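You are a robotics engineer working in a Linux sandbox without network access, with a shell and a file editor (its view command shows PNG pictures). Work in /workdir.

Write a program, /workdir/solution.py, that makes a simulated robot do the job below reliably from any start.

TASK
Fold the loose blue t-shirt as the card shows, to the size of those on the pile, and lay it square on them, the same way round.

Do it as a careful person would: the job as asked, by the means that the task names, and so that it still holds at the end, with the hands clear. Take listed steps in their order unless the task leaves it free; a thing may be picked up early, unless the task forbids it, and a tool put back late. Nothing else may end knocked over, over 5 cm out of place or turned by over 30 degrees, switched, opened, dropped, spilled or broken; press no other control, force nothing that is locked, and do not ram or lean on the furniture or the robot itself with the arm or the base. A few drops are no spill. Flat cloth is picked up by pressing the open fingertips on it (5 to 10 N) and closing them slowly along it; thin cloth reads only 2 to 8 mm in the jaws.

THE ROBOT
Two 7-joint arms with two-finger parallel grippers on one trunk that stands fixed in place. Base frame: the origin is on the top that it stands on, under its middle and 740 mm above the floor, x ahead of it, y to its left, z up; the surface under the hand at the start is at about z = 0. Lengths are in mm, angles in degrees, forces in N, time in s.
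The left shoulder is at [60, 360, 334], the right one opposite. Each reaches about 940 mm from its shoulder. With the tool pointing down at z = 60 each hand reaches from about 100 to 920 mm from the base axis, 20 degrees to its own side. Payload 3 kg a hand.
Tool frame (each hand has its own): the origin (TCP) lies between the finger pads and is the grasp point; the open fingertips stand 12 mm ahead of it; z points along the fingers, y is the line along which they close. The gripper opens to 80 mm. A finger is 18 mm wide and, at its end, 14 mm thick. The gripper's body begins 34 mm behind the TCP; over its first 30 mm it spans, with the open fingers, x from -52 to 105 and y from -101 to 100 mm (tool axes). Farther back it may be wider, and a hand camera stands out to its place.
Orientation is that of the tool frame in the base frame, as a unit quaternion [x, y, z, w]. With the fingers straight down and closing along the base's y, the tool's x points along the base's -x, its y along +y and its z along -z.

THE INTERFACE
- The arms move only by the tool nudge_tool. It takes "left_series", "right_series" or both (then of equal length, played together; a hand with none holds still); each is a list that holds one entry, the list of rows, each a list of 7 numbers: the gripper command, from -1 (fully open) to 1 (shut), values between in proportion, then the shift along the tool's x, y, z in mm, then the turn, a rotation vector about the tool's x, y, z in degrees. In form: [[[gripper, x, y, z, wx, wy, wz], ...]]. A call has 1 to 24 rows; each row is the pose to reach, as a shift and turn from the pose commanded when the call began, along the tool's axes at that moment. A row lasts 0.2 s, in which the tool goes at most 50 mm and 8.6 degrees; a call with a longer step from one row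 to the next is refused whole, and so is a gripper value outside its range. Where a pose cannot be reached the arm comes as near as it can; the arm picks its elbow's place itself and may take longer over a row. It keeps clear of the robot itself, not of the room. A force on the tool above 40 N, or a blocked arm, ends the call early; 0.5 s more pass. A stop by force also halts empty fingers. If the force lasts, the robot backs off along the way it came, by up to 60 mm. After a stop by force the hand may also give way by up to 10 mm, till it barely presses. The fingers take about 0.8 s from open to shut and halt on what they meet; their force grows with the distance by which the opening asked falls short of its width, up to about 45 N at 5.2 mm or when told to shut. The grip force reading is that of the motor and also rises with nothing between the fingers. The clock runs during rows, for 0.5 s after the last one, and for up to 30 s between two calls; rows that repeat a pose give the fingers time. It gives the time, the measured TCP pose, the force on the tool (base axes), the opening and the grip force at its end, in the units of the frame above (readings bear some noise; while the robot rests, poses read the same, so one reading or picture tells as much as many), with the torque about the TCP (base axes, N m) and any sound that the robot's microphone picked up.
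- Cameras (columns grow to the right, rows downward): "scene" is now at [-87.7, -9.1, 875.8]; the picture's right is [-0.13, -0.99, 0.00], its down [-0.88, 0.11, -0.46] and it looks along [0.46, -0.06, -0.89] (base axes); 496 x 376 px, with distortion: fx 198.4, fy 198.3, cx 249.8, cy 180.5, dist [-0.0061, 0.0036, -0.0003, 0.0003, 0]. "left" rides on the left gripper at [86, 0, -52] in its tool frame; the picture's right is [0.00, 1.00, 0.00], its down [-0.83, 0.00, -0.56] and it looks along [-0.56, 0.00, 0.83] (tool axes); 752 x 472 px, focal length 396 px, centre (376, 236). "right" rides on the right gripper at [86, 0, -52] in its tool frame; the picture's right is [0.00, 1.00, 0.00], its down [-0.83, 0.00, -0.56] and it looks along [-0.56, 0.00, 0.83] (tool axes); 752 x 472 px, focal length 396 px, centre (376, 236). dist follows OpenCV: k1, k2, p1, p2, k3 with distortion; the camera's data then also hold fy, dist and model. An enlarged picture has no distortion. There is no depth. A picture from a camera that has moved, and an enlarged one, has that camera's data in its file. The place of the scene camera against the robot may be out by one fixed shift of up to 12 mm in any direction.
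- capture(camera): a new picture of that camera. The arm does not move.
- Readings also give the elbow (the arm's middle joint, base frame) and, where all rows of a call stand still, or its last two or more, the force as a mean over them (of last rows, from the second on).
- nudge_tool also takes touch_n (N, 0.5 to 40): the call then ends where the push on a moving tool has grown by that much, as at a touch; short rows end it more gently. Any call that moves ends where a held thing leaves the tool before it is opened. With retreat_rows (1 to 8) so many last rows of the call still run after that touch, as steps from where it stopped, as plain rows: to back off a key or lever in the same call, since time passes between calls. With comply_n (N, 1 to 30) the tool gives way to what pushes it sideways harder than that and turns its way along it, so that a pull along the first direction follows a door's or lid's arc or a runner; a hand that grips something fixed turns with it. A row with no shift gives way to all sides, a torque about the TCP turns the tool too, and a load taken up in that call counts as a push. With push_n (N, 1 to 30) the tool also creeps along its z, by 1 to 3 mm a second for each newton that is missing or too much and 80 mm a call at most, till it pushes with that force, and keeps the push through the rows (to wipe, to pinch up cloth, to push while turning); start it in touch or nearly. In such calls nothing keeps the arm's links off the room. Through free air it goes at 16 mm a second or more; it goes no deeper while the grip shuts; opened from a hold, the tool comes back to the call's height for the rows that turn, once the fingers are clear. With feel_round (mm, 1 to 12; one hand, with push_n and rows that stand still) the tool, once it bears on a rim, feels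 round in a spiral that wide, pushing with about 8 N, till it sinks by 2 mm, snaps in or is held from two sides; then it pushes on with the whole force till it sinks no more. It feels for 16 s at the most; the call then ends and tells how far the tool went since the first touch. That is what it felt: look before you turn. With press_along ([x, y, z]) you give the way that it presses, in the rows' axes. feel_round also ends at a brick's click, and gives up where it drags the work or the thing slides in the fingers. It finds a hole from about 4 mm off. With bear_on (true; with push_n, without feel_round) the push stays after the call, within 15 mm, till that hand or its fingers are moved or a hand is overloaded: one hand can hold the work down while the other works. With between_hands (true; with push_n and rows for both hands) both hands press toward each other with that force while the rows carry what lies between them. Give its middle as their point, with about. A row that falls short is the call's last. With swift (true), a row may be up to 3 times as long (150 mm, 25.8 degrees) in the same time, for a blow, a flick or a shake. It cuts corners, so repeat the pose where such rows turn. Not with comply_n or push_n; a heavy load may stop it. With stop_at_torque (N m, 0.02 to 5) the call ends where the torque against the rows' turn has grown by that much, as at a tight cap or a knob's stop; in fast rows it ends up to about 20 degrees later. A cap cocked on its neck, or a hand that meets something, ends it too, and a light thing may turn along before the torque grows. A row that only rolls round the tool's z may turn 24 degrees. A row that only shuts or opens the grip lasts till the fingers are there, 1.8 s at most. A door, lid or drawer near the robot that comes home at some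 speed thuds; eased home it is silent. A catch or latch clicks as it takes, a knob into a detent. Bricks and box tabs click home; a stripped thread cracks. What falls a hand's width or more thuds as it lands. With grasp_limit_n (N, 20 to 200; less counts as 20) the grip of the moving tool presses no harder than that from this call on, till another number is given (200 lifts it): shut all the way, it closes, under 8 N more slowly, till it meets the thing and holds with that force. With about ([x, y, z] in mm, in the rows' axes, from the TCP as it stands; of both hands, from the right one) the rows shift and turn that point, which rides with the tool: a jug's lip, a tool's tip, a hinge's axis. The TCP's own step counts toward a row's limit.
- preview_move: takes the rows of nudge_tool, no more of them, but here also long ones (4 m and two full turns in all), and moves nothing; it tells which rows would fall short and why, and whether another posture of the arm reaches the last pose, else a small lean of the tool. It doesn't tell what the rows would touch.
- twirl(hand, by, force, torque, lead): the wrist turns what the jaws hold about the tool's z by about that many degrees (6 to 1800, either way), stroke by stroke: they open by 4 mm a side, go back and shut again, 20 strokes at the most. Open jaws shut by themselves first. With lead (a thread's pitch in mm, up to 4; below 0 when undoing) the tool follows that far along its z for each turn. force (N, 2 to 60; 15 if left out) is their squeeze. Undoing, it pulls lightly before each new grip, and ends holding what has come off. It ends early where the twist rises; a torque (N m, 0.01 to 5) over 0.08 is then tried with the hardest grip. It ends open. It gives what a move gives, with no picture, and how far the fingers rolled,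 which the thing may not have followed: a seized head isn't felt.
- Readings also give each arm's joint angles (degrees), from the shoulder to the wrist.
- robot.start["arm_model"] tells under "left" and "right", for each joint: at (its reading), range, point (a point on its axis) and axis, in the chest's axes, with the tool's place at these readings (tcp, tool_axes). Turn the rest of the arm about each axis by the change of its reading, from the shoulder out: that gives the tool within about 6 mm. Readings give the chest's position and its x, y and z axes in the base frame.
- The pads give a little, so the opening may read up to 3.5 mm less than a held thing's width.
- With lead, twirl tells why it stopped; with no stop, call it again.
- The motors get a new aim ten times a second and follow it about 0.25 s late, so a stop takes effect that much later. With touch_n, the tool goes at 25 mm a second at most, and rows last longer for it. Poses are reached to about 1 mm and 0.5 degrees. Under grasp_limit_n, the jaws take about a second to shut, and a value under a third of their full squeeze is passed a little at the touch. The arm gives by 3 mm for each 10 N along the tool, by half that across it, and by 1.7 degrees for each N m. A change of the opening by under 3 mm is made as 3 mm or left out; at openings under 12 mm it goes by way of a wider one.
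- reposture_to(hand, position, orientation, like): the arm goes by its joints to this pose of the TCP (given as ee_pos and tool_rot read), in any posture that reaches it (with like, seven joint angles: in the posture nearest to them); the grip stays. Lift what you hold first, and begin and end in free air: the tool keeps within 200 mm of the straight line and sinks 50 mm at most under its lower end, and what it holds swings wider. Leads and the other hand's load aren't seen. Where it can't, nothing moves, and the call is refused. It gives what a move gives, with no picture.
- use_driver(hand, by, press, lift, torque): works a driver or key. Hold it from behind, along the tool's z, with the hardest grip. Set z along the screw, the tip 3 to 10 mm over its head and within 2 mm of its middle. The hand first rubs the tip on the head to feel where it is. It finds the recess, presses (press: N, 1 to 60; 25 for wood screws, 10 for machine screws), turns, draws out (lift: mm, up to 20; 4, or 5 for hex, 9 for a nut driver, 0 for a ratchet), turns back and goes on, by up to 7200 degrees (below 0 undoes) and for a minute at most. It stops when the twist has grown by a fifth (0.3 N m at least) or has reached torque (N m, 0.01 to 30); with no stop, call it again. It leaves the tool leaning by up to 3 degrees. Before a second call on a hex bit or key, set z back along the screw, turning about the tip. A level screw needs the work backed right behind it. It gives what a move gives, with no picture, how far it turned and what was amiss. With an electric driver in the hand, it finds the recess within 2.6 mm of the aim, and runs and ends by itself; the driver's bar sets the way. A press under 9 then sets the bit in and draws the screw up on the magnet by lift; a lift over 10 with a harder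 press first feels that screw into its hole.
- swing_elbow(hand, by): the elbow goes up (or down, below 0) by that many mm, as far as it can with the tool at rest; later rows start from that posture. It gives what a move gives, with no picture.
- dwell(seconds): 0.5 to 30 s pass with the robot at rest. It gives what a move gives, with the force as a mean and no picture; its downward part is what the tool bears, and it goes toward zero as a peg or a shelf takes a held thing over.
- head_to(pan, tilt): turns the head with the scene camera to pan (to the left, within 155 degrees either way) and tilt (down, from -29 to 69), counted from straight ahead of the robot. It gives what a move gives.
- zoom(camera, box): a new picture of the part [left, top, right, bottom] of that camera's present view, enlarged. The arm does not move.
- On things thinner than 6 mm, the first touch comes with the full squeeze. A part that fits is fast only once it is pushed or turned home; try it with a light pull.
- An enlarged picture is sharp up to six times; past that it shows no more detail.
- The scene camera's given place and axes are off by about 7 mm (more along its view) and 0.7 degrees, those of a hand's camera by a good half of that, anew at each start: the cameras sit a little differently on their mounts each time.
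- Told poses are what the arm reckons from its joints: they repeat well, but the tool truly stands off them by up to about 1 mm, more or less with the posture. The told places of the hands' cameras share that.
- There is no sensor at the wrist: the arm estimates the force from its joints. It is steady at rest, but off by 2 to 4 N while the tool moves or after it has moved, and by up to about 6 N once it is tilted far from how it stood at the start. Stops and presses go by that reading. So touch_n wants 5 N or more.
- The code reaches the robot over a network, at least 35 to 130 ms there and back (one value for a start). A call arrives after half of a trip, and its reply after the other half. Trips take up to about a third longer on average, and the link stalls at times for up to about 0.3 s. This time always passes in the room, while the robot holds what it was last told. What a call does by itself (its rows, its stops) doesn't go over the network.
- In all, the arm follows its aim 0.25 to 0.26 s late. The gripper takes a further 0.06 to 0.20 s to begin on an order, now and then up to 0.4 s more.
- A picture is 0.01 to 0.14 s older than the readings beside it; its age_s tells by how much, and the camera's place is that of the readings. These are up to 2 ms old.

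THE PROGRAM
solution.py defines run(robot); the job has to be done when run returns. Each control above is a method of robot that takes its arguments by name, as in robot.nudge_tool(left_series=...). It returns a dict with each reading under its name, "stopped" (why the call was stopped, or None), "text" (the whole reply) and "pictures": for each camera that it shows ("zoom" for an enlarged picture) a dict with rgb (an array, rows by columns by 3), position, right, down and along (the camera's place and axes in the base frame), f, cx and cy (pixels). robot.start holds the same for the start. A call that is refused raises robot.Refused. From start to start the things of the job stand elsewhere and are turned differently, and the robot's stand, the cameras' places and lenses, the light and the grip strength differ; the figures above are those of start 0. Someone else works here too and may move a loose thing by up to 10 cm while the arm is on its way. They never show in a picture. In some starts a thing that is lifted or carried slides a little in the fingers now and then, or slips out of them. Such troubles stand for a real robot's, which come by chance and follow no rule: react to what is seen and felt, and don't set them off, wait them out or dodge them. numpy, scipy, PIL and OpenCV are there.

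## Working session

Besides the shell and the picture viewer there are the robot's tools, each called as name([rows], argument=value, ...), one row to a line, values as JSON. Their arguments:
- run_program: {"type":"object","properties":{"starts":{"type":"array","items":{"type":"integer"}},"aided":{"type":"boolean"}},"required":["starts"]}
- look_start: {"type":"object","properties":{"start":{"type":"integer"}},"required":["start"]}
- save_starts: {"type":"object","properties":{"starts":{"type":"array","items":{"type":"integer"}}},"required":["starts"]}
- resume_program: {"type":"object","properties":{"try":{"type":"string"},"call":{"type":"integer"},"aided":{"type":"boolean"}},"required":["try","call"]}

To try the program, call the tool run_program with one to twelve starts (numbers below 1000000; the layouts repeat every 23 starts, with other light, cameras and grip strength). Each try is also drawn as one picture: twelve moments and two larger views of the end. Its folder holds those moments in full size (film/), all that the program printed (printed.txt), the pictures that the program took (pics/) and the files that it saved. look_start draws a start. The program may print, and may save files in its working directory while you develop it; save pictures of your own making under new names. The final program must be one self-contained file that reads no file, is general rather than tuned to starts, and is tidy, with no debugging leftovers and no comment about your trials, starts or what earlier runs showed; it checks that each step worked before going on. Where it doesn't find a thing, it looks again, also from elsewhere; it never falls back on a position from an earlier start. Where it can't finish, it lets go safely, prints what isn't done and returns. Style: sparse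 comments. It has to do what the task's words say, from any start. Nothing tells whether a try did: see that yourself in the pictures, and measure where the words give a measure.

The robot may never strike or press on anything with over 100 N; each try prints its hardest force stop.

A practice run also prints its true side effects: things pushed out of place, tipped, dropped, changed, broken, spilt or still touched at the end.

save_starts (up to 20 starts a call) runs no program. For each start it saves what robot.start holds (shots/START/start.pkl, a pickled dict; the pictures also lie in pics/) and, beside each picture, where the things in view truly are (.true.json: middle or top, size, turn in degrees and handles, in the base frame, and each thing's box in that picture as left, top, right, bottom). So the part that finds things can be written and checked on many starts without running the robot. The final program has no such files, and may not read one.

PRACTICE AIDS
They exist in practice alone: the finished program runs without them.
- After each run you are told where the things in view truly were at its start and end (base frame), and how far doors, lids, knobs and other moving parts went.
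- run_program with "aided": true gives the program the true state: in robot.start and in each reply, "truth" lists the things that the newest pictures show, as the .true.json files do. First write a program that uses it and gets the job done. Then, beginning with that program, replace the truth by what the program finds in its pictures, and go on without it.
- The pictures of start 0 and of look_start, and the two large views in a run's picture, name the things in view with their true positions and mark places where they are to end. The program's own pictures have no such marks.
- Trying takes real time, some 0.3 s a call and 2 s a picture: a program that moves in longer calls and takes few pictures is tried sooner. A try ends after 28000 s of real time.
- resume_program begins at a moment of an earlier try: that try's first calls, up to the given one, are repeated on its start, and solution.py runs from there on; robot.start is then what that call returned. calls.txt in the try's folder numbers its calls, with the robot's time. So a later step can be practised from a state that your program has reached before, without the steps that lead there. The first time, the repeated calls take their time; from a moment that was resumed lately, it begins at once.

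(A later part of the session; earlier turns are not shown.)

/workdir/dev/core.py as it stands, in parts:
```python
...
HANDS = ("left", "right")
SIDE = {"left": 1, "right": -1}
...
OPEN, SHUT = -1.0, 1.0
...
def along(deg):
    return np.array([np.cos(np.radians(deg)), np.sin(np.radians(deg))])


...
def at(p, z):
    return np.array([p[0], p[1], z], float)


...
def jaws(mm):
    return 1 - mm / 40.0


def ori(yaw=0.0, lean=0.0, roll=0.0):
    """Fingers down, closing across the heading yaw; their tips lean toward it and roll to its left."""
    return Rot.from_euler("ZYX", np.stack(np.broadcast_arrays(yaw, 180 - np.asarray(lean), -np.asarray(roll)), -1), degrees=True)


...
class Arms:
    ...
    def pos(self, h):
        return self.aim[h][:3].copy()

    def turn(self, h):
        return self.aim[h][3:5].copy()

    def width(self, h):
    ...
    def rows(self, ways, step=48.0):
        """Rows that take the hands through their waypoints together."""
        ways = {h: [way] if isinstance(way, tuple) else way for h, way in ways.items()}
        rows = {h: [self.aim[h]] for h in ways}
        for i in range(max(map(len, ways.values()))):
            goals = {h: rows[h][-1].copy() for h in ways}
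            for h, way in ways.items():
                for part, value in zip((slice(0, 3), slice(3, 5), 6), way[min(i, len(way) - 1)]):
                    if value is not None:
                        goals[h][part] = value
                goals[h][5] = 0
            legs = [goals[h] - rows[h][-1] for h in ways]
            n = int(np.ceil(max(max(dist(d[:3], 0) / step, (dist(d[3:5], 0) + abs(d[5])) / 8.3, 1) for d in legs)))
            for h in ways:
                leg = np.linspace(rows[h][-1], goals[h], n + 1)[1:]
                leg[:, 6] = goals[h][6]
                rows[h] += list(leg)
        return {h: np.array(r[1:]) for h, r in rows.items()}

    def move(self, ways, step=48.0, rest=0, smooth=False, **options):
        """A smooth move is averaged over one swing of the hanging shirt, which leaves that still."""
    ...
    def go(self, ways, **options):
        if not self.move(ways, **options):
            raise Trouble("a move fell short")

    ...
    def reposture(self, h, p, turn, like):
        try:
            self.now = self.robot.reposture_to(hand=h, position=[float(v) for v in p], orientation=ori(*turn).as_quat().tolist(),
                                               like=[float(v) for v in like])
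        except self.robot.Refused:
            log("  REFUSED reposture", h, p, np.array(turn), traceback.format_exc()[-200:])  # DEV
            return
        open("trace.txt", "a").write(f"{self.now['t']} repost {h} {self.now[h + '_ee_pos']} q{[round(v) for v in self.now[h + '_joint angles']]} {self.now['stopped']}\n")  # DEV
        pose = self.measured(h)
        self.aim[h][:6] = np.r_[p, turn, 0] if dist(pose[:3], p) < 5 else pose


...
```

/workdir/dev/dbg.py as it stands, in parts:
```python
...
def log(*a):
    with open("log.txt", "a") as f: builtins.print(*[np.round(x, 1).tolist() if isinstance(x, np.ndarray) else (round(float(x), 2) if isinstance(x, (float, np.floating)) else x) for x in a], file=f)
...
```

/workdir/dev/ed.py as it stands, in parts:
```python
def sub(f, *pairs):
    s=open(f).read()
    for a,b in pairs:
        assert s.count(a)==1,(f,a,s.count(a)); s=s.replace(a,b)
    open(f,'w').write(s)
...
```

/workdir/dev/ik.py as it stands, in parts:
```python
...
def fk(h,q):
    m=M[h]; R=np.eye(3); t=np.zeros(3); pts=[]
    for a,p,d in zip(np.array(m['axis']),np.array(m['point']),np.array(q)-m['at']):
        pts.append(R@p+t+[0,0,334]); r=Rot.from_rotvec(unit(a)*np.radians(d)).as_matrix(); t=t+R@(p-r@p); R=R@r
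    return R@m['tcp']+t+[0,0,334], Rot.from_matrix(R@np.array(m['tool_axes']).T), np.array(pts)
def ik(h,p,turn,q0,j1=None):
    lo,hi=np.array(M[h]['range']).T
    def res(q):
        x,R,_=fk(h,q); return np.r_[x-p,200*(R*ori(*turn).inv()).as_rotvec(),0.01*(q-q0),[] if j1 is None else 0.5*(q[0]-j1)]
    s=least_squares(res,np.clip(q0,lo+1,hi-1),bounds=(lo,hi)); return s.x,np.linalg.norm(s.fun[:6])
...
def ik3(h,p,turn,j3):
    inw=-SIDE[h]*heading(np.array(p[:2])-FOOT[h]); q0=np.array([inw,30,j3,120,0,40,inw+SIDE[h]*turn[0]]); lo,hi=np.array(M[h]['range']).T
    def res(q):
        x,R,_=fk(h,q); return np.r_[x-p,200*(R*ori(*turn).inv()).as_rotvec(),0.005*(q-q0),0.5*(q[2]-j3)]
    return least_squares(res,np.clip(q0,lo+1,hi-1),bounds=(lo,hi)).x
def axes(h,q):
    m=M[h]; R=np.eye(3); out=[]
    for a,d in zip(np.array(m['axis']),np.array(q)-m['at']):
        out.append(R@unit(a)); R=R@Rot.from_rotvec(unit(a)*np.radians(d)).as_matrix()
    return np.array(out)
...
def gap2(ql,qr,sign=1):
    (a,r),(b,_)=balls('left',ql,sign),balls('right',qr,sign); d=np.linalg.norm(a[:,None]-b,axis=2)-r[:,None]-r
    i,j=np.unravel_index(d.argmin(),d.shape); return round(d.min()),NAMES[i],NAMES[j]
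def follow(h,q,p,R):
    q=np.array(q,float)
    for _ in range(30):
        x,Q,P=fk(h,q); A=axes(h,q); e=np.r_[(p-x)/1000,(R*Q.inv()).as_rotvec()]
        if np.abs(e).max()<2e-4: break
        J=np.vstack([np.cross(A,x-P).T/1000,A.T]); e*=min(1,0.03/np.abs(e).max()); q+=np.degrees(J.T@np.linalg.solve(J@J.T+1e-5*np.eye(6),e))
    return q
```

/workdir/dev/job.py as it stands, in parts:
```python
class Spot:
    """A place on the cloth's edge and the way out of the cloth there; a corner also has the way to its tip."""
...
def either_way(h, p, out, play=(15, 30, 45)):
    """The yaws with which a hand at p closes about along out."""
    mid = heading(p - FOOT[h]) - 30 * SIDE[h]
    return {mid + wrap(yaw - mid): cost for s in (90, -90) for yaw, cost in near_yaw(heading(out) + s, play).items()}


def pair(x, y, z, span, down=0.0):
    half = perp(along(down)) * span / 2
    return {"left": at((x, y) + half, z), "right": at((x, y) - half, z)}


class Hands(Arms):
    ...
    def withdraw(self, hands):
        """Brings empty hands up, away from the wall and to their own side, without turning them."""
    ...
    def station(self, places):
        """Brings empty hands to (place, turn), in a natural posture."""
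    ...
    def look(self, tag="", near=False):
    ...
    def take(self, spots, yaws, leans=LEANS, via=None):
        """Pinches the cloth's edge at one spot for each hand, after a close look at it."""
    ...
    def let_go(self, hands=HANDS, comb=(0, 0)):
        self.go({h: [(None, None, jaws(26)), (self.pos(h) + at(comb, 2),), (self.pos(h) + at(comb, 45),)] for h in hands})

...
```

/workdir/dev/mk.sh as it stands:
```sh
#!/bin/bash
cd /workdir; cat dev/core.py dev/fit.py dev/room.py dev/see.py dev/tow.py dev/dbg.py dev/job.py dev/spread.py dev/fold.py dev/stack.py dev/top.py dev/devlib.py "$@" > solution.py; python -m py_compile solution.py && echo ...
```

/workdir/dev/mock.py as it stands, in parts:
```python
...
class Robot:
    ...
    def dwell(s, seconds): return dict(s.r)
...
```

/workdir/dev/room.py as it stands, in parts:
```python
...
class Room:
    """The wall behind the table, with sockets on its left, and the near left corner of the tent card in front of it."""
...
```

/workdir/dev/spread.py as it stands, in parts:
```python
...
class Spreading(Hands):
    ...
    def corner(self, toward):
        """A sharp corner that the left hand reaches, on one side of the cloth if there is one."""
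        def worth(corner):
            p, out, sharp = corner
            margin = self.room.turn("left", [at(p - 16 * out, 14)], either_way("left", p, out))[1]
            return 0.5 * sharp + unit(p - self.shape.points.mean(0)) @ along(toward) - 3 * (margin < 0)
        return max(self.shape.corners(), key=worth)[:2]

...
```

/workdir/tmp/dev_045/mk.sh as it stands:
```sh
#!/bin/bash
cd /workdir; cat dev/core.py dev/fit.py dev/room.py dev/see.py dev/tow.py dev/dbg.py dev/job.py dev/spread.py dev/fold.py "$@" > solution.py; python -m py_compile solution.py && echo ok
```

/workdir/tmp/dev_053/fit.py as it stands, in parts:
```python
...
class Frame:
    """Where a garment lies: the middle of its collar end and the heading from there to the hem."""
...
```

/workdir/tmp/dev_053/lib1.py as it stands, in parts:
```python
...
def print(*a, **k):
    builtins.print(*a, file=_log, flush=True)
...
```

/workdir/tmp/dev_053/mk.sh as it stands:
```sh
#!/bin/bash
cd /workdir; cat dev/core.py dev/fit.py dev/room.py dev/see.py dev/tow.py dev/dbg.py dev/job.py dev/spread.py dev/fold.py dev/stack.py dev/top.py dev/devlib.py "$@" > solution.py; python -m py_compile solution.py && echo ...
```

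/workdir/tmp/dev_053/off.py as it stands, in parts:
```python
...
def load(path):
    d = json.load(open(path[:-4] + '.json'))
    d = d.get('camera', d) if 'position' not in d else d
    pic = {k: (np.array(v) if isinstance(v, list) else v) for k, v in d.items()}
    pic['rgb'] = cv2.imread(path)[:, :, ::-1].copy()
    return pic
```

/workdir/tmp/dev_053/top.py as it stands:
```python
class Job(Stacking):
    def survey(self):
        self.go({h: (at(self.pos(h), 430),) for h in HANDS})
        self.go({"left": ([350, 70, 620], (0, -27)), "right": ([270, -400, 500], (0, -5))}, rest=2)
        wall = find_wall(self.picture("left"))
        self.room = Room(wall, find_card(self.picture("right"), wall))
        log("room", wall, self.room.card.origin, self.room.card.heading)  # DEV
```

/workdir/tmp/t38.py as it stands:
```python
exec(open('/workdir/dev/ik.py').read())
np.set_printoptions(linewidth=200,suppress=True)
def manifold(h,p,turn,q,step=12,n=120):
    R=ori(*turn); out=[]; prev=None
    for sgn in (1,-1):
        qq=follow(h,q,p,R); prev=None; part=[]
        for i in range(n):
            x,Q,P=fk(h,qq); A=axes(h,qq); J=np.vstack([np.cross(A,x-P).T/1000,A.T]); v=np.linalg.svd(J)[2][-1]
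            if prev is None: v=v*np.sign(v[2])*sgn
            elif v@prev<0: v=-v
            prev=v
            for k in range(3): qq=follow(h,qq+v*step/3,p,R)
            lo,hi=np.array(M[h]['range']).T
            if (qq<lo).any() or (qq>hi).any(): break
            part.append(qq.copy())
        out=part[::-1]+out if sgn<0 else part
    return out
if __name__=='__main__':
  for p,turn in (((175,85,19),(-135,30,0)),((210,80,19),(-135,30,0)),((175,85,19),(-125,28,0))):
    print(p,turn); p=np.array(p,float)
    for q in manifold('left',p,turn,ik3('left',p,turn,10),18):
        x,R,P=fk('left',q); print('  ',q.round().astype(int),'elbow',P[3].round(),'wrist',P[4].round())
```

```bash
cd /workdir; cp -r dev tmp/dev_054; cat > tmp/p1.py <<'E'
exec(open('dev/ed.py').read())
sub('dev/core.py',
('''                for part, value in zip((slice(0, 3), slice(3, 5), 6), way[min(i, len(way) - 1)]):
                    if value is not None:
                        goals[h][part] = value
                goals[h][5] = 0
''','''                place, turn, grip = (*way[min(i, len(way) - 1)], None, None)[:3]
                for part, value in ((slice(0, 3), place), (slice(3, 6), turn and (*turn, 0)[:3]), (6, grip)):
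                    if value is not None:
                        goals[h][part] = value
'''),
('''        return self.aim[h][3:5].copy()
''','''        return tuple(self.aim[h][3:6])
'''),
('''        self.aim[h][:6] = np.r_[p, turn, 0] if''','''        self.aim[h][:6] = np.r_[p, turn, 0][:6] if'''))
E
python tmp/p1.py; grep -n "\.turn(h)\|\.turn(\"" dev/job.py dev/spread.py dev/fold.py dev/stack.py dev/core.py | grep -v room.turn; cat dev/ed.py
cat > dev/e31.py <<'E'


SPREAD_TRIES = 12
def q(j): return " | ".join(f"{np.round(j.now[h + '_ee_pos']).astype(int).tolist()} {[round(v) for v in j.now[h + '_joint angles']]}" for h in HANDS)
def run(robot):
    j = Job(robot); j.survey(); j.look("s", near=True)
    p, out = j.corner(90)
    j.take({"left": Spot(p, out, out, inset=16, opening=44, thick=3.5)}, {"left": either_way("left", p, out)})
    j.go({"left": [(at(j.pos("left"), 150),), ([400, 200, 620], (0, 0)), ([450, 800, 550], (0, 0))]})
    j.go({"left": (None, None, OPEN)}, rest=5)
    j.look if 0 else j.station({"left": ([400, 70, 620], (0, -27)), "right": ([360, -420, 430], (0, 0))})
    robot.dwell(seconds=3)
    log(j.room.wall, j.room.card.origin, j.room.card.heading, q(j))
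E
dev/mk.sh dev/e31.py
```

```text
dev/stack.py:91:        grip, yaw = self.pos("right")[:2], self.turn("right")[0]
dev/core.py:154:                self.reposture(h, self.pos(h), self.turn(h), joints + [twist * np.cos(np.radians(joints[1])), 0, -twist, 0, 0, 0, 0])
def sub(f, *pairs):
    s=open(f).read()
    for a,b in pairs:
        assert s.count(a)==1,(f,a,s.count(a)); s=s.replace(a,b)
    open(f,'w').write(s)
def cut(f,a,b):
    s=open(f).read(); i=s.index(a); return s[i:s.index(b,i)] if b else s[i:]
ok
```

run_program(starts=[0], aided=true)

```text
start 0: the program ran to its end; ended at 38 s after 20 calls; force stops 0; side effects: crew shirt on the floor; picture: runs/055_start0/film.png
truly, at the start (base frame, mm): blue t-shirt middle [185.0, -132.0, 26.0], its own corners (two of the hem, then the upper outer ends) [[127.0, -147.0, 6.0], [159.0, -104.0, 2.0], [190.0, -166.0, 1.0], [203.0, 13.0, 7.0]], the middle of its top edge [229.0, -99.0, 2.0], 21% lying open; folding card middle [467.0, -567.0, 133.0], turned -100.0 degrees; folded blue t-shirt middle [20.0, -588.0, 10.0], turned -93.0 degrees
truly, at the end (base frame, mm): blue t-shirt middle [471.0, 668.0, -717.0], its own corners (two of the hem, then the upper outer ends) [[443.0, 605.0, -738.0], [585.0, 642.0, -738.0], [446.0, 701.0, -739.0], [497.0, 553.0, -709.0]], the middle of its top edge [351.0, 615.0, -726.0], 25% lying open; folding card middle [467.0, -567.0, 133.0], turned -100.0 degrees
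```

```bash
cd /workdir; cat > dev/e32.py <<'E'


SPREAD_TRIES = 12
def q(j): return " | ".join(f"{np.round(j.now[h + '_ee_pos']).astype(int).tolist()} {[round(v) for v in j.now[h + '_joint angles']]}" for h in HANDS)
NEW = [(0.14, 65, 112, 22, 20), (0.45, 100, 85, 12, 15), (0.72, 115, 55, 12, 15), (1, 32, 35, 15, 15)]
def run(robot):
    j = Job(robot); j.room = Room(676, Frame((400, -420), 0))
    for x, y, span, hd in ((170, 0, 175, 0), (175, 0, 158, 0), (210, 5, 150, 0), (205, 3, 185, 10), (190, -20, 180, -8), (158, 0, 175, 0)):
        log("CASE", x, y, span, hd)
        P = pair(x, y, 19, span, hd); d = at(along(hd), 0)
        turn = lambda h, yaw, lean, roll: (hd - SIDE[h] * yaw, lean, -SIDE[h] * roll)
        j.station({"left": ([380, 70, 620], (0, -27)), "right": ([360, -420, 430], (0, 0))})
        for h in HANDS[::-1]:
            j.reposture(h, P[h] + 70 * d + [0, 0, 85], turn(h, 135, 30, 0)[:2], [43, -2, 8, 162, 63, 34, -143])
        log(" hover", j.now["t"], q(j))
        for z in (22, 0):
            ok = j.move({h: (P[h] + [0, 0, z], None, jaws(40)) for h in HANDS}); log(" down", ok, q(j))
        j.move({h: (None, None, jaws(4)) for h in HANDS})
        L = 612 - max(p[0] for p in P.values())
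        for t, z, *a in NEW:
            ok = j.move({h: (at(P[h] + t * L * d, z), turn(h, *a)) for h in HANDS}, step=45); log(" roll", t, ok, q(j))
        j.let_go(); log(" up", q(j))
        j.withdraw(HANDS); log(" away", q(j))
E
dev/mk.sh dev/e32.py
```

```text
ok
```

resume_program(try="055_start0", call=20)

```text
start 0: the program crashed; ended at 62 s after 12 calls; force stops 0; side effects: crew shirt on the floor; picture: runs/056_start0/film.png
truly, at the start (base frame, mm): blue t-shirt middle [185.0, -132.0, 26.0], its own corners (two of the hem, then the upper outer ends) [[127.0, -147.0, 6.0], [159.0, -104.0, 2.0], [190.0, -166.0, 1.0], [203.0, 13.0, 7.0]], the middle of its top edge [229.0, -99.0, 2.0], 21% lying open; folding card middle [467.0, -567.0, 133.0], turned -100.0 degrees; folded blue t-shirt middle [20.0, -588.0, 10.0], turned -93.0 degrees
truly, at the end (base frame, mm): 
Traceback (most recent call last):
  File "solution.py", line 1189, in run
    j.let_go(); log(" up", q(j))
    ~~~~~~~~^^
  File "solution.py", line 767, in let_go
    self.go({h: [(None, None, jaws(26)), (self.pos(h) + at(comb, 2),), (self.pos(h) + at(comb, 45),)] for h in hands})
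    ~~~~~~~^^^^^^^^^^^^^^^^^^^^^^^^^^^^^^^^^^^^^^^^^^^^^^^^^^^^^^^^^^^^^^^^^^^^^^^^^^^^^^^^^^^^^^^^^^^^^^^^^^^^^^^^^^^
  File "solution.py", line 140, in go
    raise Trouble("a move fell short")
<run_path>.Trouble: a move fell short
```

```bash
cd /workdir; cut -c1-260 $(ls -d runs/056*)/log.txt
```

```text
CASE 170 0 175 0
 hover 48.9 [240, 88, 104] [50, -3, 0, 164, 64, 34, -144] | [240, -87, 104] [39, -3, 11, 164, 64, 34, -144]
 down True [170, 87, 41] [56, 9, 8, 164, 96, 27, -166] | [170, -88, 41] [46, 10, 18, 164, 95, 26, -166]
 down True [170, 87, 19] [114, 22, -46, 162, 105, 44, -167] | [170, -88, 19] [46, 16, 17, 161, 100, 24, -172]
58.1 SHORT left [212.6, 87.9, 51.1, -119.1, 24.4, -13.8] aim [231.9, 87.5, 65.0, -112.0, 22.0, -20.0] [151.0, 94.6, -77.1, 161.0, 113.7, 116.2, -130.2] arm can: row 5 (row 5: the arm would meet the other arm; short by 10.0 mm and 3.0 degrees)
58.1 SHORT right [221.4, -88.2, 57.2, 115.8, 23.1, 16.4] aim [231.9, -87.5, 65.0, 112.0, 22.0, 20.0] [43.1, 7.7, 10.3, 160.5, 59.6, 30.9, -122.7] 
 roll 0.14 False [213, 88, 51] [151, 95, -77, 161, 114, 116, -130] | [221, -88, 57] [43, 8, 10, 160, 60, 31, -123]
59.0 SHORT left [226.4, 87.4, 55.0, -116.0, 23.5, -14.1] aim [368.9, 87.5, 100.0, -85.0, 12.0, -15.0] [149.2, 97.7, -77.9, 160.1, 114.4, 118.5, -127.4]  can: row 1 (row 1: the arm would meet the robot's body; short by 19.0 mm and 4.0 degrees)
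59.0 SHORT right [251.4, -87.4, 65.4, 109.6, 21.1, 16.5] aim [368.9, -87.5, 100.0, 85.0, 12.0, 15.0] [41.9, 7.1, 7.9, 158.8, 55.6, 31.1, -115.4] 
 roll 0.45 False [226, 87, 55] [149, 98, -78, 160, 114, 118, -127] | [251, -87, 65] [42, 7, 8, 159, 56, 31, -115]
59.7 SHORT left [226.0, 87.4, 55.0, -116.0, 23.5, -14.1] aim [488.2, 87.5, 115.0, -55.0, 12.0, -15.0] [149.3, 97.7, -77.9, 160.2, 114.4, 118.4, -127.4]  can: row 1 (row 1: the arm would meet the robot's body; short by 34.0 mm and 8.0 degrees)
59.7 SHORT right [281.7, -87.5, 71.2, 103.0, 20.0, 16.1] aim [488.2, -87.5, 115.0, 55.0, 12.0, 15.0] [40.3, 7.3, 6.1, 156.9, 54.2, 30.7, -110.2] 
 roll 0.72 False [226, 87, 55] [149, 98, -78, 160, 114, 118, -127] | [282, -88, 71] [40, 7, 6, 157, 54, 31, -110]
60.5 SHORT left [226.0, 87.4, 55.0, -116.1, 23.6, -14.0] aim [612.0, 87.5, 32.0, -35.0, 15.0, -15.0] [149.3, 97.7, -77.9, 160.2, 114.4, 118.4, -127.4]  can: row 1 (row 1: the arm would meet the robot's body; short by 39.0 mm and 8.0 degrees)
60.5 SHORT right [313.8, -87.4, 67.6, 96.0, 19.4, 16.4] aim [612.0, -87.5, 32.0, 35.0, 15.0, 15.0] [38.5, 10.0, 4.5, 153.5, 54.8, 30.2, -107.0] 
 roll 1 False [226, 87, 55] [149, 98, -78, 160, 114, 118, -127] | [314, -87, 68] [38, 10, 4, 154, 55, 30, -107]
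61.9 SHORT left [226.3, 87.6, 68.1, -116.0, 23.5, -14.0] aim [226.0, 87.4, 100.0, -116.1, 23.6, -14.0] [149.3, 98.6, -80.3, 160.7, 112.5, 120.2, -127.2]  can: row 3 (row 3: the arm would meet the robot's body; short by 32.0 mm and 0.0 degrees)
```

```bash
cd /workdir; cat > tmp/t39.py <<'E'
__name__='x'; exec(open('/workdir/tmp/t38.py').read())
for ql,qr in (([114,22,-46,162,105,44,-167],[46,16,17,161,100,24,-172]),([50,16,12,161,100,25,-172],[46,16,17,161,100,24,-172]),([56,9,8,164,96,27,-166],[46,10,18,164,95,26,-166]),([151,94.6,-77,161,114,116,-130],[43,8,10,160.5,60,31,-123]),([43,8,10,160.5,64,31,-126],[43,8,10,160.5,60,31,-123]),([-11,35,61,162,59,-1,-151],[44,18,14,156,92,25,-167])):
    print(gap2(ql,qr,1),gap2(ql,qr,-1),fk('left',ql)[2][4].round(),fk('right',qr)[2][4].round(),axes('left',ql)[5].round(2),axes('right',qr)[5].round(2))
for p,turn in (((170,87,19),(-135,30,0)),((170,87,19),(-135,18,0)),((240,87,104),(-135,30,0))):
    print(p,turn); p=np.array(p,float)
    for q in manifold('left',p,turn,ik('left',p,turn,np.array([-22,44,42,160,-69,2,-51.]))[0],18):
        x,R,P=fk('left',q); print('  ',q.round().astype(int),'elbow',P[3].round(),'wrist',P[4].round())
E
python tmp/t39.py
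```

```text
(58, 'endA', 'endB') (58, 'endA', 'endB') [174. 122. 239.] [ 178. -117.  239.] [-0.55  0.83 -0.11] [0.61 0.79 0.05]
(68, 'endA', 'endB') (68, 'endA', 'endB') [184. 120. 238.] [ 178. -117.  239.] [-0.62  0.78 -0.05] [0.61 0.79 0.05]
(58, 'endA', 'endB') (58, 'endA', 'endB') [173. 126. 262.] [ 171. -126.  260.] [-0.53  0.84 -0.12] [0.52 0.85 0.11]
(66, 'endA', 'endB') (66, 'endA', 'endB') [217. 129. 272.] [ 230. -133.  276.] [-0.18  0.97 -0.18] [0.12 0.98 0.19]
(71, 'endA', 'endB') (71, 'endA', 'endB') [230. 133. 276.] [ 230. -133.  276.] [-0.18  0.96 -0.19] [0.12 0.98 0.19]
(29, 'endA', 'endB') (29, 'endA', 'endB') [202. 138. 237.] [ 215. -104.  239.] [-0.29  0.92 -0.25] [0.57 0.81 0.11]
(170, 87, 19) (-135, 30, 0)
   [  -4   43   37  145 -153   -9   45] elbow [327. 328. 519.] wrist [325. 154. 167.]
   [  -4   43   34  147 -142   -9   32] elbow [327. 332. 520.] wrist [322. 173. 161.]
   [  -5   42   32  149 -131   -9   18] elbow [327. 338. 521.] wrist [314. 192. 156.]
   [  -6   42   32  152 -120   -8    5] elbow [327. 345. 522.] wrist [302. 209. 154.]
   [  -9   42   33  155 -109   -6   -8] elbow [328. 359. 521.] wrist [288. 222. 155.]
   [ -16   45   37  157 -101   -1  -18] elbow [332. 387. 512.] wrist [275. 231. 156.]
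   [-36  58  48 160 -99  18 -29] elbow [336. 486. 454.] wrist [260. 237. 160.]
   [ -45   67   51  161 -101   29  -33] elbow [325. 536. 408.] wrist [255. 239. 161.]
   [ -54   77   53  162 -104   40  -36] elbow [302. 579. 355.] wrist [250. 240. 163.]
   [ -62   87   52  163 -107   52  -40] elbow [268. 610. 299.] wrist [245. 241. 164.]
   [ -70   97   50  163 -110   63  -43] elbow [225. 627. 243.] wrist [240. 242. 166.]
(170, 87, 19) (-135, 18, 0)
   [  17   32   29  145 -158   -8   66] elbow [267. 256. 564.] wrist [296. 100. 205.]
   [  16   32   27  146 -147   -8   52] elbow [270. 261. 564.] wrist [301. 120. 199.]
   [  15   31   26  149 -136   -7   38] elbow [272. 268. 565.] wrist [300. 141. 194.]
   [  12   31   26  151 -125   -6   24] elbow [275. 278. 565.] wrist [295. 160. 191.]
   [   7   32   28  154 -115   -3   12] elbow [282. 293. 564.] wrist [286. 177. 189.]
   [  -1   34   34  157 -107    1    2] elbow [293. 319. 559.] wrist [276. 190. 189.]
   [ -12   38   42  158 -104    8   -6] elbow [308. 355. 546.] wrist [268. 197. 189.]
   [ -32   53   55  161 -103   26  -15] elbow [334. 451. 486.] wrist [256. 206. 190.]
   [ -40   63   58  162 -105   37  -19] elbow [335. 501. 438.] wrist [250. 209. 190.]
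   [ -48   74   59  163 -107   49  -23] elbow [325. 545. 382.] wrist [245. 211. 191.]
   [ -55   85   59  164 -110   60  -27] elbow [302. 579. 322.] wrist [239. 213. 192.]
   [ -62   95   57  165 -114   71  -31] elbow [268. 600. 261.] wrist [233. 215. 193.]
(240, 87, 104) (-135, 30, 0)
   [-70  94  73 162 -86  68 -47] elbow [239. 629. 285.] wrist [304. 242. 253.]
   [-67  82  74 162 -80  56 -49] elbow [257. 620. 353.] wrist [302. 242. 254.]
   [-64  71  74 163 -74  45 -51] elbow [266. 599. 418.] wrist [298. 242. 256.]
   [-61  60  75 164 -65  35 -56] elbow [268. 569. 475.] wrist [292. 242. 259.]
   [-57  43  78 167 -43  22 -71] elbow [253. 507. 553.] wrist [272. 237. 269.]
   [-56  38  81 168 -29  18 -80] elbow [241. 483. 576.] wrist [261. 231. 276.]
   [-56  33  84 169 -15  16 -90] elbow [230. 463. 593.] wrist [251. 223. 283.]
   [-55  30  88 169  -1  16 -99] elbow [218. 444. 607.] wrist [243. 213. 290.]
   [ -55   26   93  169   13   16 -109] elbow [206. 425. 619.] wrist [237. 201. 298.]
   [ -55   22   97  168   27   18 -119] elbow [190. 404. 630.] wrist [233. 189. 304.]
   [ -56   17  101  167   40   21 -128] elbow [171. 380. 641.] wrist [231. 176. 310.]
   [ -61   11  108  166   51   25 -135] elbow [147. 354. 649.] wrist [231. 166. 315.]
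   [ -70    7  118  165   57   28 -139] elbow [128. 335. 652.] wrist [232. 160. 317.]
   [ -81    5  131  165   60   30 -141] elbow [118. 326. 654.] wrist [232. 157. 318.]
   [ -94    4  144  164   62   32 -142] elbow [112. 320. 654.] wrist [232. 156. 318.]
   [-106    4  156  164   63   32 -143] elbow [108. 316. 654.] wrist [233. 155. 318.]
```

```bash
cd /workdir; cat > tmp/t40.py <<'E'
__name__='x'; exec(open('/workdir/tmp/t38.py').read())
q=np.array([21.2,33.8,6.9,124.8,13.7,4.0,-28.8]); qr=ik3('right',np.array([626,-91.3,32.]),(37,18,0),0); print(qr.round(),gap2(q,qr,1),gap2(q,qr,-1),fk('left',q)[2][4],fk('right',qr)[2][4])
def path(h,q,ways):
    a=ways[0]
    for b in ways[1:]:
        for t in np.linspace(0,1,9)[1:]:
            w=np.array(a)*(1-t)+np.array(b)*t; q=follow(h,q,w[:3],ori(*w[3:]))
        P=fk(h,q)[2]; print('   ',b,q.round().astype(int),'elbow',P[3].round(),'wrist',P[4].round()); a=b
    return q
for x in (160,180,215):
  for q0 in ([-9,42,33,155,-109,-6,-8],[-30,53,45,159,-99,12,-26]):
    pick=(x,87,19,-135,30,0); q=ik('left',np.array(pick[:3],float),pick[3:],np.array(q0,float))[0]; print(x,q.round())
    path('left',q,[pick,(x,87,41,-135,30,0),(x+40,87,90,-135,30,0),(x+70,87,104,-135,30,0)])
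    path('left',q,[pick,(x+62,87,65,-115,22,-8),(x+200,87,100,-85,14,-10),(x+320,87,115,-55,14,-12),(x+440,87,32,-36,15,-15)])
E
python tmp/t40.py; python - <<'E'
import pickle
L=pickle.load(open('/workdir/tmp/layouts.pkl','rb'))
for k,v in (L.items() if isinstance(L,dict) else enumerate(L)): print(k,str(v)[:160].replace('\n',' ').replace('array',''))
E
```

```text
[ 28.  39.   0. 118.  28.   6. -36.] (32, 'endB', 'endA') (32, 'endB', 'endA') [468.30869974 144.3745297  225.05886744] [ 489.71629766 -129.07879076  206.83307928]
160 [ -13.   45.   36.  155. -112.   -2.   -6.]
    (160, 87, 41, -135, 30, 0) [  -7   36   33  158 -107   -9   -6] elbow [306. 344. 548.] wrist [280. 220. 176.]
    (200, 87, 90, -135, 30, 0) [  19   22   11  150 -122  -29   18] elbow [239. 281. 595.] wrist [344. 192. 227.]
    (230, 87, 104, -135, 30, 0) [  22   22    7  145 -128  -34   25] elbow [236. 278. 597.] wrist [378. 182. 243.]
    (222, 87, 65, -115, 22, -8) [  33   24   -2  147 -121  -27   38] elbow [232. 249. 588.] wrist [355. 177. 222.]
    (360, 87, 100, -85, 14, -10) [  47   28  -22  127 -133  -39   81] elbow [229. 224. 578.] wrist [476. 157. 280.]
    (480, 87, 115, -55, 14, -12) [  45   37  -30  109 -127  -46  104] elbow [264. 213. 543.] wrist [570. 180. 299.]
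    (600, 87, 32, -36, 15, -15) [  36   61  -30   80 -116  -51  118] elbow [337. 211. 423.] wrist [670. 195. 216.]
160 [ -30.   54.   45.  160. -103.   13.  -23.]
    (160, 87, 41, -135, 30, 0) [-32  49  49 163 -95  11 -28] elbow [325. 454. 500.] wrist [252. 237. 181.]
    (200, 87, 90, -135, 30, 0) [-53  49  70 168 -65  21 -53] elbow [275. 518. 522.] wrist [256. 242. 243.]
    (230, 87, 104, -135, 30, 0) [-59  52  75 166 -59  28 -59] elbow [264. 544. 510.] wrist [278. 241. 261.]
    (222, 87, 65, -115, 22, -8) [-44  44  64 164 -70  19 -29] elbow [288. 474. 538.] wrist [274. 229. 232.]
    (360, 87, 100, -85, 14, -10) [-50  41  73 152 -53  28 -17] elbow [264. 483. 557.] wrist [359. 219. 282.]
    (480, 87, 115, -55, 14, -12) [-44  40  66 139 -45  26   0] elbow [278. 466. 553.] wrist [438. 222. 290.]
    (600, 87, 32, -36, 15, -15) [-26  54  46 117 -47  20  10] elbow [346. 433. 473.] wrist [532. 221. 199.]
180 [  -3.   40.   27.  153. -108.  -10.   -7.]
    (180, 87, 41, -135, 30, 0) [   6   33   22  154 -109  -18   -2] elbow [291. 307. 558.] wrist [305. 216. 176.]
    (220, 87, 90, -135, 30, 0) [  21   24    8  146 -125  -32   20] elbow [243. 277. 591.] wrist [365. 189. 228.]
    (250, 87, 104, -135, 30, 0) [  24   23    4  141 -130  -36   27] elbow [241. 274. 591.] wrist [399. 181. 244.]
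    (242, 87, 65, -115, 22, -8) [  35   26   -4  143 -124  -30   41] elbow [237. 245. 583.] wrist [377. 174. 223.]
    (380, 87, 100, -85, 14, -10) [  46   30  -23  123 -133  -41   81] elbow [238. 220. 569.] wrist [496. 156. 280.]
    (500, 87, 115, -55, 14, -12) [  44   40  -31  105 -127  -49  105] elbow [273. 209. 530.] wrist [590. 178. 300.]
    (620, 87, 32, -36, 15, -15) [  35   66  -31   72 -117  -54  122] elbow [345. 215. 400.] wrist [692. 190. 218.]
180 [-31.  53.  45. 159. -95.  11. -31.]
    (180, 87, 41, -135, 30, 0) [-35  49  50 163 -86  11 -37] elbow [320. 462. 504.] wrist [259. 241. 185.]
    (220, 87, 90, -135, 30, 0) [-55  51  71 166 -63  24 -57] elbow [274. 529. 513.] wrist [271. 242. 245.]
    (250, 87, 104, -135, 30, 0) [-59  54  76 163 -58  31 -62] elbow [265. 549. 504.] wrist [294. 241. 262.]
    (242, 87, 65, -115, 22, -8) [-45  44  65 162 -66  21 -34] elbow [287. 480. 536.] wrist [287. 229. 234.]
    (380, 87, 100, -85, 14, -10) [-49  41  72 150 -50  29 -20] elbow [268. 479. 556.] wrist [375. 218. 283.]
    (500, 87, 115, -55, 14, -12) [-42  41  64 136 -43  27  -3] elbow [284. 461. 550.] wrist [454. 219. 291.]
    (620, 87, 32, -36, 15, -15) [-25  55  45 113 -44  22   7] elbow [351. 429. 467.] wrist [548. 218. 200.]
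215 [   9.   38.   16.  145. -118.  -20.    6.]
    (215, 87, 41, -135, 30, 0) [  13   33   14  146 -120  -24   10] elbow [289. 288. 555.] wrist [352. 202. 177.]
    (255, 87, 90, -135, 30, 0) [  22   26    5  140 -130  -35   25] elbow [255. 273. 581.] wrist [403. 182. 229.]
    (285, 87, 104, -135, 30, 0) [  24   26    2  134 -134  -39   30] elbow [255. 271. 581.] wrist [436. 176. 245.]
    (277, 87, 65, -115, 22, -8) [  34   29   -5  136 -129  -33   45] elbow [250. 242. 572.] wrist [415. 167. 224.]
    (415, 87, 100, -85, 14, -10) [  44   34  -23  115 -135  -44   82] elbow [255. 216. 553.] wrist [531. 154. 280.]
    (535, 87, 115, -55, 14, -12) [  42   45  -30   95 -128  -53  108] elbow [293. 208. 505.] wrist [627. 174. 301.]
    (655, 87, 32, -36, 15, -15) [  30   76  -34   50 -119  -61  132] elbow [362. 237. 344.] wrist [731. 176. 224.]
215 [-38.  55.  49. 158. -84.  17. -45.]
    (215, 87, 41, -135, 30, 0) [-42  53  55 161 -78  18 -48] elbow [313. 499. 486.] wrist [278. 242. 191.]
    (255, 87, 90, -135, 30, 0) [-57  55  72 162 -61  30 -61] elbow [276. 546. 494.] wrist [300. 241. 248.]
    (285, 87, 104, -135, 30, 0) [-59  57  75 159 -56  36 -65] elbow [270. 558. 487.] wrist [325. 239. 264.]
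    (277, 87, 65, -115, 22, -8) [-47  48  66 158 -63  26 -39] elbow [290. 499. 519.] wrist [315. 228. 236.]
    (415, 87, 100, -85, 14, -10) [-48  44  70 144 -50  33 -23] elbow [280. 485. 541.] wrist [406. 216. 284.]
    (535, 87, 115, -55, 14, -12) [-40  44  63 130 -43  31  -5] elbow [298. 463. 533.] wrist [487. 217. 292.]
    (655, 87, 32, -36, 15, -15) [-24  59  47 106 -43  27   4] elbow [359. 428. 446.] wrist [580. 215. 201.]
0 {'wall': 682, 'card': (([ 408.43216914, -343.43332272]), -10.0), 'pile': ([20.0, -588.0], -3.0)}
1 {'wall': 720, 'card': (([ 514.17006049, -426.89243456]), -14.0), 'pile': ([181.0, -579.0], 19.0)}
2 {'wall': 734, 'card': (([ 446.56450566, -498.20964258]), 5.0), 'pile': ([196.0, -602.0], -25.0)}
3 {'wall': 678, 'card': (([ 442.97961438, -505.06340527]), -6.0), 'pile': ([145, -583], -13)}
4 {'wall': 738, 'card': (([ 455.34286583, -353.44522342]), -11.0), 'pile': ([178.0, -621.0], 4.0)}
5 {'wall': 728, 'card': (([ 375.83683747, -480.68137435]), 9.0), 'pile': ([164.0, -570.0], 18.0)}
6 {'wall': 728, 'card': (([ 403.16991761, -328.38858423]), -5.0), 'pile': ([186.0, -565.0], -7.0)}
7 {'wall': 730, 'card': (([ 301.32947736, -426.09827154]), 18.0), 'pile': ([102.0, -571.0], 14.0)}
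8 {'wall': 738, 'card': (([ 521.34286583, -252.44522342]), -11.0), 'pile': ([156.0, -581.0], -21.0)}
9 {'wall': 680, 'card': (([ 456.17006049, -322.89243456]), -14.0), 'pile': ([25, -590], -3)}
10 {'wall': 732, 'card': (([ 508.8876795 , -473.76012489]), -2.0), 'pile': ([262.0, -539.0], 15.0)}
11 {'wall': 730, 'card': (([ 396.38392864, -224.78004973]), -4.0), 'pile': ([121.0, -580.0], -13.0)}
12 {'wall': 680, 'card': (([ 409.14389219, -467.6596058 ]), -20.0), 'pile': ([52.0, -650.0], -19.0)}
13 {'wall': 738, 'card': (([ 421.66548257, -450.61350132]), -8.0), 'pile': ([150, -600], 0)}
14 {'wall': 730, 'card': (([ 391.94730146, -296.65248201]), 12.0), 'pile': ([185.0, -584.0], 13.0)}
15 {'wall': 676, 'card': (([ 409.11464904, -470.96213174]), -17.0), 'pile': ([104.0, -620.0], 9.0)}
16 {'wall': 730, 'card': (([ 435.16991761, -373.38858423]), -5.0), 'pile': ([110.0, -585.0], 2.0)}
17 {'wall': 720, 'card': (([ 431.20308777, -423.27135953]), 11.0), 'pile': ([145.0, -617.0], -7.0)}
18 {'wall': 686, 'card': (([ 461.53931279, -313.4895226 ]), -9.0), 'pile': ([63.0, -584.0], 4.0)}
19 {'wall': 728, 'card': (([ 494.16991761, -320.38858423]), -5.0), 'pile': ([155.0, -707.0], 19.0)}
20 {'wall': 730, 'card': (([ 464.12209106, -378.53603902]), -16.0), 'pile': ([167.0, -591.0], -3.0)}
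21 {'wall': 728, 'card': (([ 440.83683747, -305.68137435]), 9.0), 'pile': ([159.0, -588.0], -18.0)}
22 {'wall': 730, 'card': (([ 519.17970277, -503.3478268 ]), -1.0), 'pile': ([258.0, -662.0], 9.0)}
```

```bash
cd /workdir; cat > dev/e32.py <<'E'


SPREAD_TRIES = 12
def q(j): return " | ".join(f"{np.round(j.now[h + '_ee_pos']).astype(int).tolist()} {[round(v) for v in j.now[h + '_joint angles']]}" for h in HANDS)
NEW = [(0.14, 65, 115, 24, 8), (0.45, 100, 85, 14, 10), (0.72, 115, 55, 14, 10), (1, 32, 37, 18, 8)]
LIKE = {"left": [-62, 50, 84, 160, -45, 42, -72], "right": [40, -12, 8, 160, 45, 48, -130]}
def run(robot):
    j = Job(robot); j.room = Room(682, Frame((400, -420), 0))
    for x, y, span, hd in ((170, 0, 175, 0), (175, 0, 158, 0), (210, 5, 150, 0), (205, 3, 185, 10), (190, -20, 180, -8), (158, 0, 175, 0)):
      try:
        log("CASE", x, y, span, hd)
        P = pair(x, y, 19, span, hd); d = at(along(hd), 0)
        turn = lambda h, yaw, lean, roll: (hd - SIDE[h] * yaw, lean, -SIDE[h] * roll)
        j.station({"left": ([380, 70, 620], (0, -27)), "right": ([360, -420, 430], (0, 0))}); log(" station", j.now["t"], q(j))
        for h in HANDS:
            j.reposture(h, [300, SIDE[h] * 120, 190], (-135 * SIDE[h], 30), LIKE[h])
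        log(" ready", j.now["t"], q(j))
        j.move({h: (P[h] + 60 * d + [0, 0, 85], turn(h, 135, 30, 0)) for h in HANDS})
        log(" hover", j.now["t"], q(j))
        for z in (22, 0):
            ok = j.move({h: (P[h] + [0, 0, z], None, jaws(40)) for h in HANDS}); log(" down", ok, q(j))
        j.move({h: (None, None, jaws(4)) for h in HANDS})
        L = 620 - max(p[0] for p in P.values())
        for t, z, *a in NEW:
            ok = j.move({h: (at(P[h] + t * L * d, z), turn(h, *a)) for h in HANDS}, step=45); log(" roll", t, ok, q(j))
        j.let_go()
        j.withdraw(HANDS); log(" away", q(j))
      except Trouble as t: log("TROUBLE", t)
E
dev/mk.sh dev/e32.py
```

```text
ok
```

resume_program(try="055_start0", call=20)

```text
start 0: the program ran to its end; ended at 216 s after 86 calls; force stops 3, the hardest at 40 N; side effects: crew shirt on the floor; picture: runs/057_start0/film.png
truly, at the start (base frame, mm): blue t-shirt middle [185.0, -132.0, 26.0], its own corners (two of the hem, then the upper outer ends) [[127.0, -147.0, 6.0], [159.0, -104.0, 2.0], [190.0, -166.0, 1.0], [203.0, 13.0, 7.0]], the middle of its top edge [229.0, -99.0, 2.0], 21% lying open; folding card middle [467.0, -567.0, 133.0], turned -100.0 degrees; folded blue t-shirt middle [20.0, -588.0, 10.0], turned -93.0 degrees
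truly, at the end (base frame, mm):
```

```bash
cd /workdir; sed 's/, /,/g' $(ls -d runs/057*)/log.txt | cut -c1-260
```

```text
CASE 170 0 175 0
 station 40.0 [380,70,620] [30,-1,3,75,18,127,42] | [360,-420,430] [-10,-47,-1,145,0,82,-11]
 ready 47.6 [300,120,190] [-79,58,98,161,-38,49,-74] | [300,-120,190] [34,-17,0,161,40,50,-131]
 hover 49.1 [230,88,104] [-56,40,79,169,-38,19,-74] | [230,-88,104] [45,-4,7,165,66,33,-144]
 down True [170,88,41] [-53,-18,120,164,100,44,-162] | [170,-88,41] [51,9,13,164,96,26,-166]
 down True [170,87,19] [-56,-26,125,162,106,49,-165] | [170,-87,19] [50,15,12,161,101,26,-173]
 roll 0.14 True [232,88,65] [-50,-19,108,161,86,43,-137] | [234,-88,65] [47,5,8,162,74,25,-132]
 roll 0.45 True [373,88,100] [-62,-31,105,148,74,49,-104] | [373,-88,100] [42,7,-2,152,44,25,-86]
 roll 0.72 True [494,88,115] [-80,-41,110,133,78,52,-81] | [494,-88,115] [39,15,-7,137,43,25,-62]
61.3 SHORT left [548.0,88.0,79.4,-47.4,15.7,-9.1] aim [620.0,87.5,32.0,-37.0,18.0,-8.0] [-131.7,-26.6,162.1,127.5,57.7,24.6,-68.4] arm can: row 2 (row 2: the arm would meet the other arm; short by 11.0 mm and 1.0 degrees)
61.3 SHORT right [557.2,-87.4,72.9,46.0,15.9,9.2] aim [620.0,-87.5,32.0,37.0,18.0,8.0] [24.1,26.8,5.7,128.0,40.9,16.7,-56.8] 
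 roll 1 False [548,88,79] [-132,-27,162,128,58,25,-68] | [557,-87,73] [24,27,6,128,41,17,-57]
 away [422,130,380] [-114,36,146,145,-9,53,-9] | [420,-130,380] [26,-30,2,145,18,54,-29]
CASE 175 0 158 0
 station 73.2 [380,70,620] [-117,1,151,76,18,127,42] | [360,-420,430] [-10,-47,-1,145,-1,82,-11]
 ready 80.3 [300,120,190] [-79,58,98,161,-38,49,-74] | [300,-120,190] [33,-17,1,161,40,50,-131]
 hover 81.4 [235,79,104] [-55,43,77,166,-44,21,-69] | [235,-79,104] [45,-3,7,164,65,34,-143]
 down True [175,79,42] [-18,34,49,171,-31,-6,-76] | [175,-79,41] [50,10,13,162,94,26,-164]
 down True [175,79,19] [-9,37,41,169,-30,-11,-78] | [175,-79,18] [50,16,13,159,99,25,-171]
 roll 0.14 True [238,79,65] [-34,30,65,167,-25,7,-63] | [237,-79,65] [47,6,9,161,73,25,-131]
 roll 0.45 True [376,78,100] [-36,23,67,153,-11,19,-47] | [376,-79,100] [43,8,-2,150,44,25,-85]
 roll 0.72 True [496,79,114] [-22,24,49,139,-7,18,-26] | [496,-79,114] [40,16,-7,136,42,25,-61]
90.5 STOP stopped in row 4 (left hand): the force on the tool passed its limit at 40 N (the readings are from after the stop); the
90.5 SHORT left [611.8,78.5,34.6,-37.9,17.3,-8.4] aim [620.0,79.0,32.0,-37.0,18.0,-8.0] [-0.9,41.5,24.5,119.5,-11.7,8.9,-11.6] 
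90.5 SHORT right [612.5,-78.7,35.7,37.3,17.4,8.4] aim [620.0,-79.0,32.0,37.0,18.0,8.0] [35.5,38.0,-6.3,115.3,54.5,17.4,-58.6] 
 roll 1 False [612,78,35] [-1,42,24,120,-12,9,-12] | [612,-79,36] [36,38,-6,115,54,17,-59]
 away [423,130,381] [-16,-40,38,144,43,62,-40] | [423,-131,382] [42,-32,-12,147,6,48,-11]
CASE 210 5 150 0
 station 100.4 [380,70,620] [31,-1,2,76,18,127,42] | [363,-422,431] [13,-49,-18,144,-13,84,2]
 ready 108.4 [300,120,190] [-79,58,98,161,-38,49,-74] | [301,-120,190] [33,-17,0,161,40,50,-132]
 hover 109.5 [270,80,104] [-56,48,76,161,-47,28,-69] | [270,-70,104] [42,1,6,158,60,35,-142]
 down True [210,80,42] [-30,41,50,164,-59,5,-58] | [210,-69,41] [46,12,12,159,86,27,-161]
 down True [210,80,19] [-20,42,41,161,-62,0,-57] | [210,-70,19] [45,17,12,156,90,26,-166]
 roll 0.14 True [268,80,65] [-40,39,63,161,-46,15,-50] | [267,-70,64] [44,9,8,157,67,26,-129]
 roll 0.45 True [394,80,100] [-41,32,67,148,-32,24,-33] | [395,-70,100] [43,10,-3,147,42,26,-84]
 roll 0.72 True [506,80,115] [-31,31,55,137,-25,20,-14] | [505,-70,115] [43,17,-10,134,44,26,-61]
119.0 STOP stopped in row 4 (left hand): the force on the tool passed its limit at 40 N (the readings are from after the stop); the
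119.0 SHORT left [611.5,78.2,35.9,-38.1,16.9,-8.5] aim [620.0,80.0,32.0,-37.0,18.0,-8.0] [-8.2,44.1,30.2,118.2,-29.2,11.4,1.3] 
119.0 SHORT right [611.7,-68.9,34.9,37.7,17.2,8.6] aim [620.0,-70.0,32.0,37.0,18.0,8.0] [36.5,38.5,-6.6,114.5,54.0,17.9,-57.6] 
 roll 1 False [612,78,36] [-8,44,30,118,-29,11,1] | [612,-69,35] [36,38,-7,114,54,18,-58]
 away [422,132,380] [-107,41,140,147,-21,51,8] | [422,-132,380] [43,-32,-13,148,5,48,-11]
CASE 205 3 185 10
 station 130.4 [380,70,620] [-130,1,164,75,18,127,42] | [360,-422,430] [14,-50,-18,145,-14,84,3]
 ready 137.7 [300,120,190] [-79,58,98,161,-38,49,-74] | [300,-120,190] [34,-17,0,161,40,50,-131]
 hover 139.5 [248,105,104] [-62,35,82,172,-29,12,-76] | [280,-77,103] [40,3,4,156,50,40,-145]
 down True [189,95,40] [-58,-17,122,165,106,41,-161] | [220,-89,41] [43,12,10,159,71,30,-161]
 down True [189,94,19] [-61,-25,127,163,111,47,-163] | [220,-88,19] [42,17,11,157,75,28,-166]
 roll 0.14 True [244,104,65] [-59,-12,114,163,88,34,-134] | [275,-79,65] [44,9,5,156,56,30,-131]
 roll 0.45 True [366,125,100] [-63,-18,104,154,70,36,-97] | [398,-57,100] [44,12,-4,143,37,31,-89]
 roll 0.72 True [473,144,115] [-80,-30,110,143,76,41,-78] | [503,-38,115] [43,20,-8,130,40,29,-65]
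150.5 SHORT left [534.2,155.5,66.8,-34.8,16.1,-8.9] aim [581.8,163.4,32.0,-27.0,18.0,-8.0] [-95.6,-42.5,121.5,132.8,90.0,42.5,-78.4] arm can: row 3 (row 3: the arm would meet the other arm; short by 25.0 mm and 3.0 degrees)
150.5 SHORT right [586.5,-23.3,52.2,51.4,17.0,8.5] aim [613.9,-18.8,32.0,47.0,18.0,8.0] [31.3,35.8,2.0,115.6,39.9,19.5,-56.8] 
 roll 1 False [534,156,67] [-96,-42,122,133,90,42,-78] | [586,-23,52] [31,36,2,116,40,20,-57]
 away [422,156,380] [-33,-52,47,144,54,74,-48] | [423,-130,381] [31,-30,-3,145,16,53,-33]
CASE 190 -20 180 -8
 station 163.1 [380,70,620] [25,-1,8,75,18,127,41] | [360,-420,430] [-10,-47,-1,145,-1,82,-11]
 ready 170.3 [300,120,189] [-79,57,98,161,-38,49,-74] | [300,-120,190] [34,-17,0,161,40,50,-132]
 hover 171.5 [262,60,104] [-50,51,76,158,-46,32,-73] | [237,-117,103] [44,-7,4,169,71,32,-145]
 down True [202,69,40] [-31,45,54,162,-58,12,-64] | [177,-109,41] [50,8,10,166,104,27,-169]
 down True [202,69,19] [-24,46,47,159,-61,9,-62] | [178,-110,19] [50,14,10,163,108,27,-176]
 roll 0.14 True [260,61,65] [-37,41,64,158,-46,20,-54] | [236,-117,65] [46,3,7,166,82,24,-135]
 roll 0.45 True [389,42,100] [-33,35,65,144,-33,27,-36] | [364,-135,100] [38,3,-2,158,49,23,-87]
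 roll 0.72 True [500,27,115] [-22,34,54,131,-26,24,-16] | [476,-151,115] [34,9,-7,146,47,21,-64]
180.2 STOP stopped in row 4 (left hand): the force on the tool passed its limit at 40 N (the readings are from after the stop); the
180.2 SHORT left [599.8,13.6,44.2,-47.5,17.2,-8.6] aim [615.9,11.0,32.0,-45.0,18.0,-8.0] [-5.5,47.2,34.4,113.2,-31.3,16.5,-2.2] 
180.2 SHORT right [574.7,-164.6,42.7,31.4,17.3,8.6] aim [590.9,-167.2,32.0,29.0,18.0,8.0] [28.5,30.2,-3.6,127.8,65.3,13.4,-70.1] 
 roll 1 False [600,14,44] [-6,47,34,113,-31,16,-2] | [575,-165,43] [28,30,-4,128,65,13,-70]
 away [423,130,381] [-101,43,135,145,-22,54,0] | [423,-164,381] [34,-35,-8,150,7,49,-10]
CASE 158 0 175 0
 station 191.5 [380,70,620] [-131,1,165,76,18,127,42] | [361,-420,432] [9,-48,-14,144,-11,83,0]
 ready 198.9 [300,120,190] [-79,57,99,161,-38,49,-74] | [300,-120,190] [34,-17,0,161,40,50,-131]
 hover 200.3 [218,87,104] [-56,37,81,171,-33,16,-76] | [218,-87,104] [47,-5,7,166,68,33,-144]
 down True [158,88,40] [-53,-16,123,165,102,41,-163] | [158,-87,41] [53,9,13,164,99,26,-166]
 down True [158,88,18] [-56,-25,127,163,108,47,-166] | [158,-87,19] [53,15,12,161,104,26,-173]
 roll 0.14 True [223,88,65] [-45,-20,106,162,87,43,-136] | [223,-88,65] [49,5,9,163,77,25,-133]
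 roll 0.45 True [366,88,100] [-61,-31,104,149,74,49,-104] | [366,-88,100] [43,6,-2,152,44,25,-86]
 roll 0.72 True [491,87,114] [-80,-41,110,134,78,53,-81] | [491,-87,115] [40,15,-7,138,43,24,-62]
212.6 SHORT left [537.8,87.7,84.2,-48.3,15.5,-9.5] aim [620.0,87.5,32.0,-37.0,18.0,-8.0] [-124.2,-26.2,154.9,128.7,61.2,27.3,-70.8] arm can: row 2 (row 2: the arm would meet the other arm; short by 20.0 mm and 3.0 degrees)
212.6 SHORT right [555.0,-87.0,73.4,46.2,16.0,9.3] aim [620.0,-87.5,32.0,37.0,18.0,8.0] [23.7,26.6,6.3,128.4,40.9,16.5,-57.1] 
 roll 1 False [538,88,84] [-124,-26,155,129,61,27,-71] | [555,-87,73] [24,27,6,128,41,16,-57]
 away [422,129,380] [-114,36,146,144,-9,53,-10] | [420,-129,380] [26,-30,2,145,18,54,-29]
```

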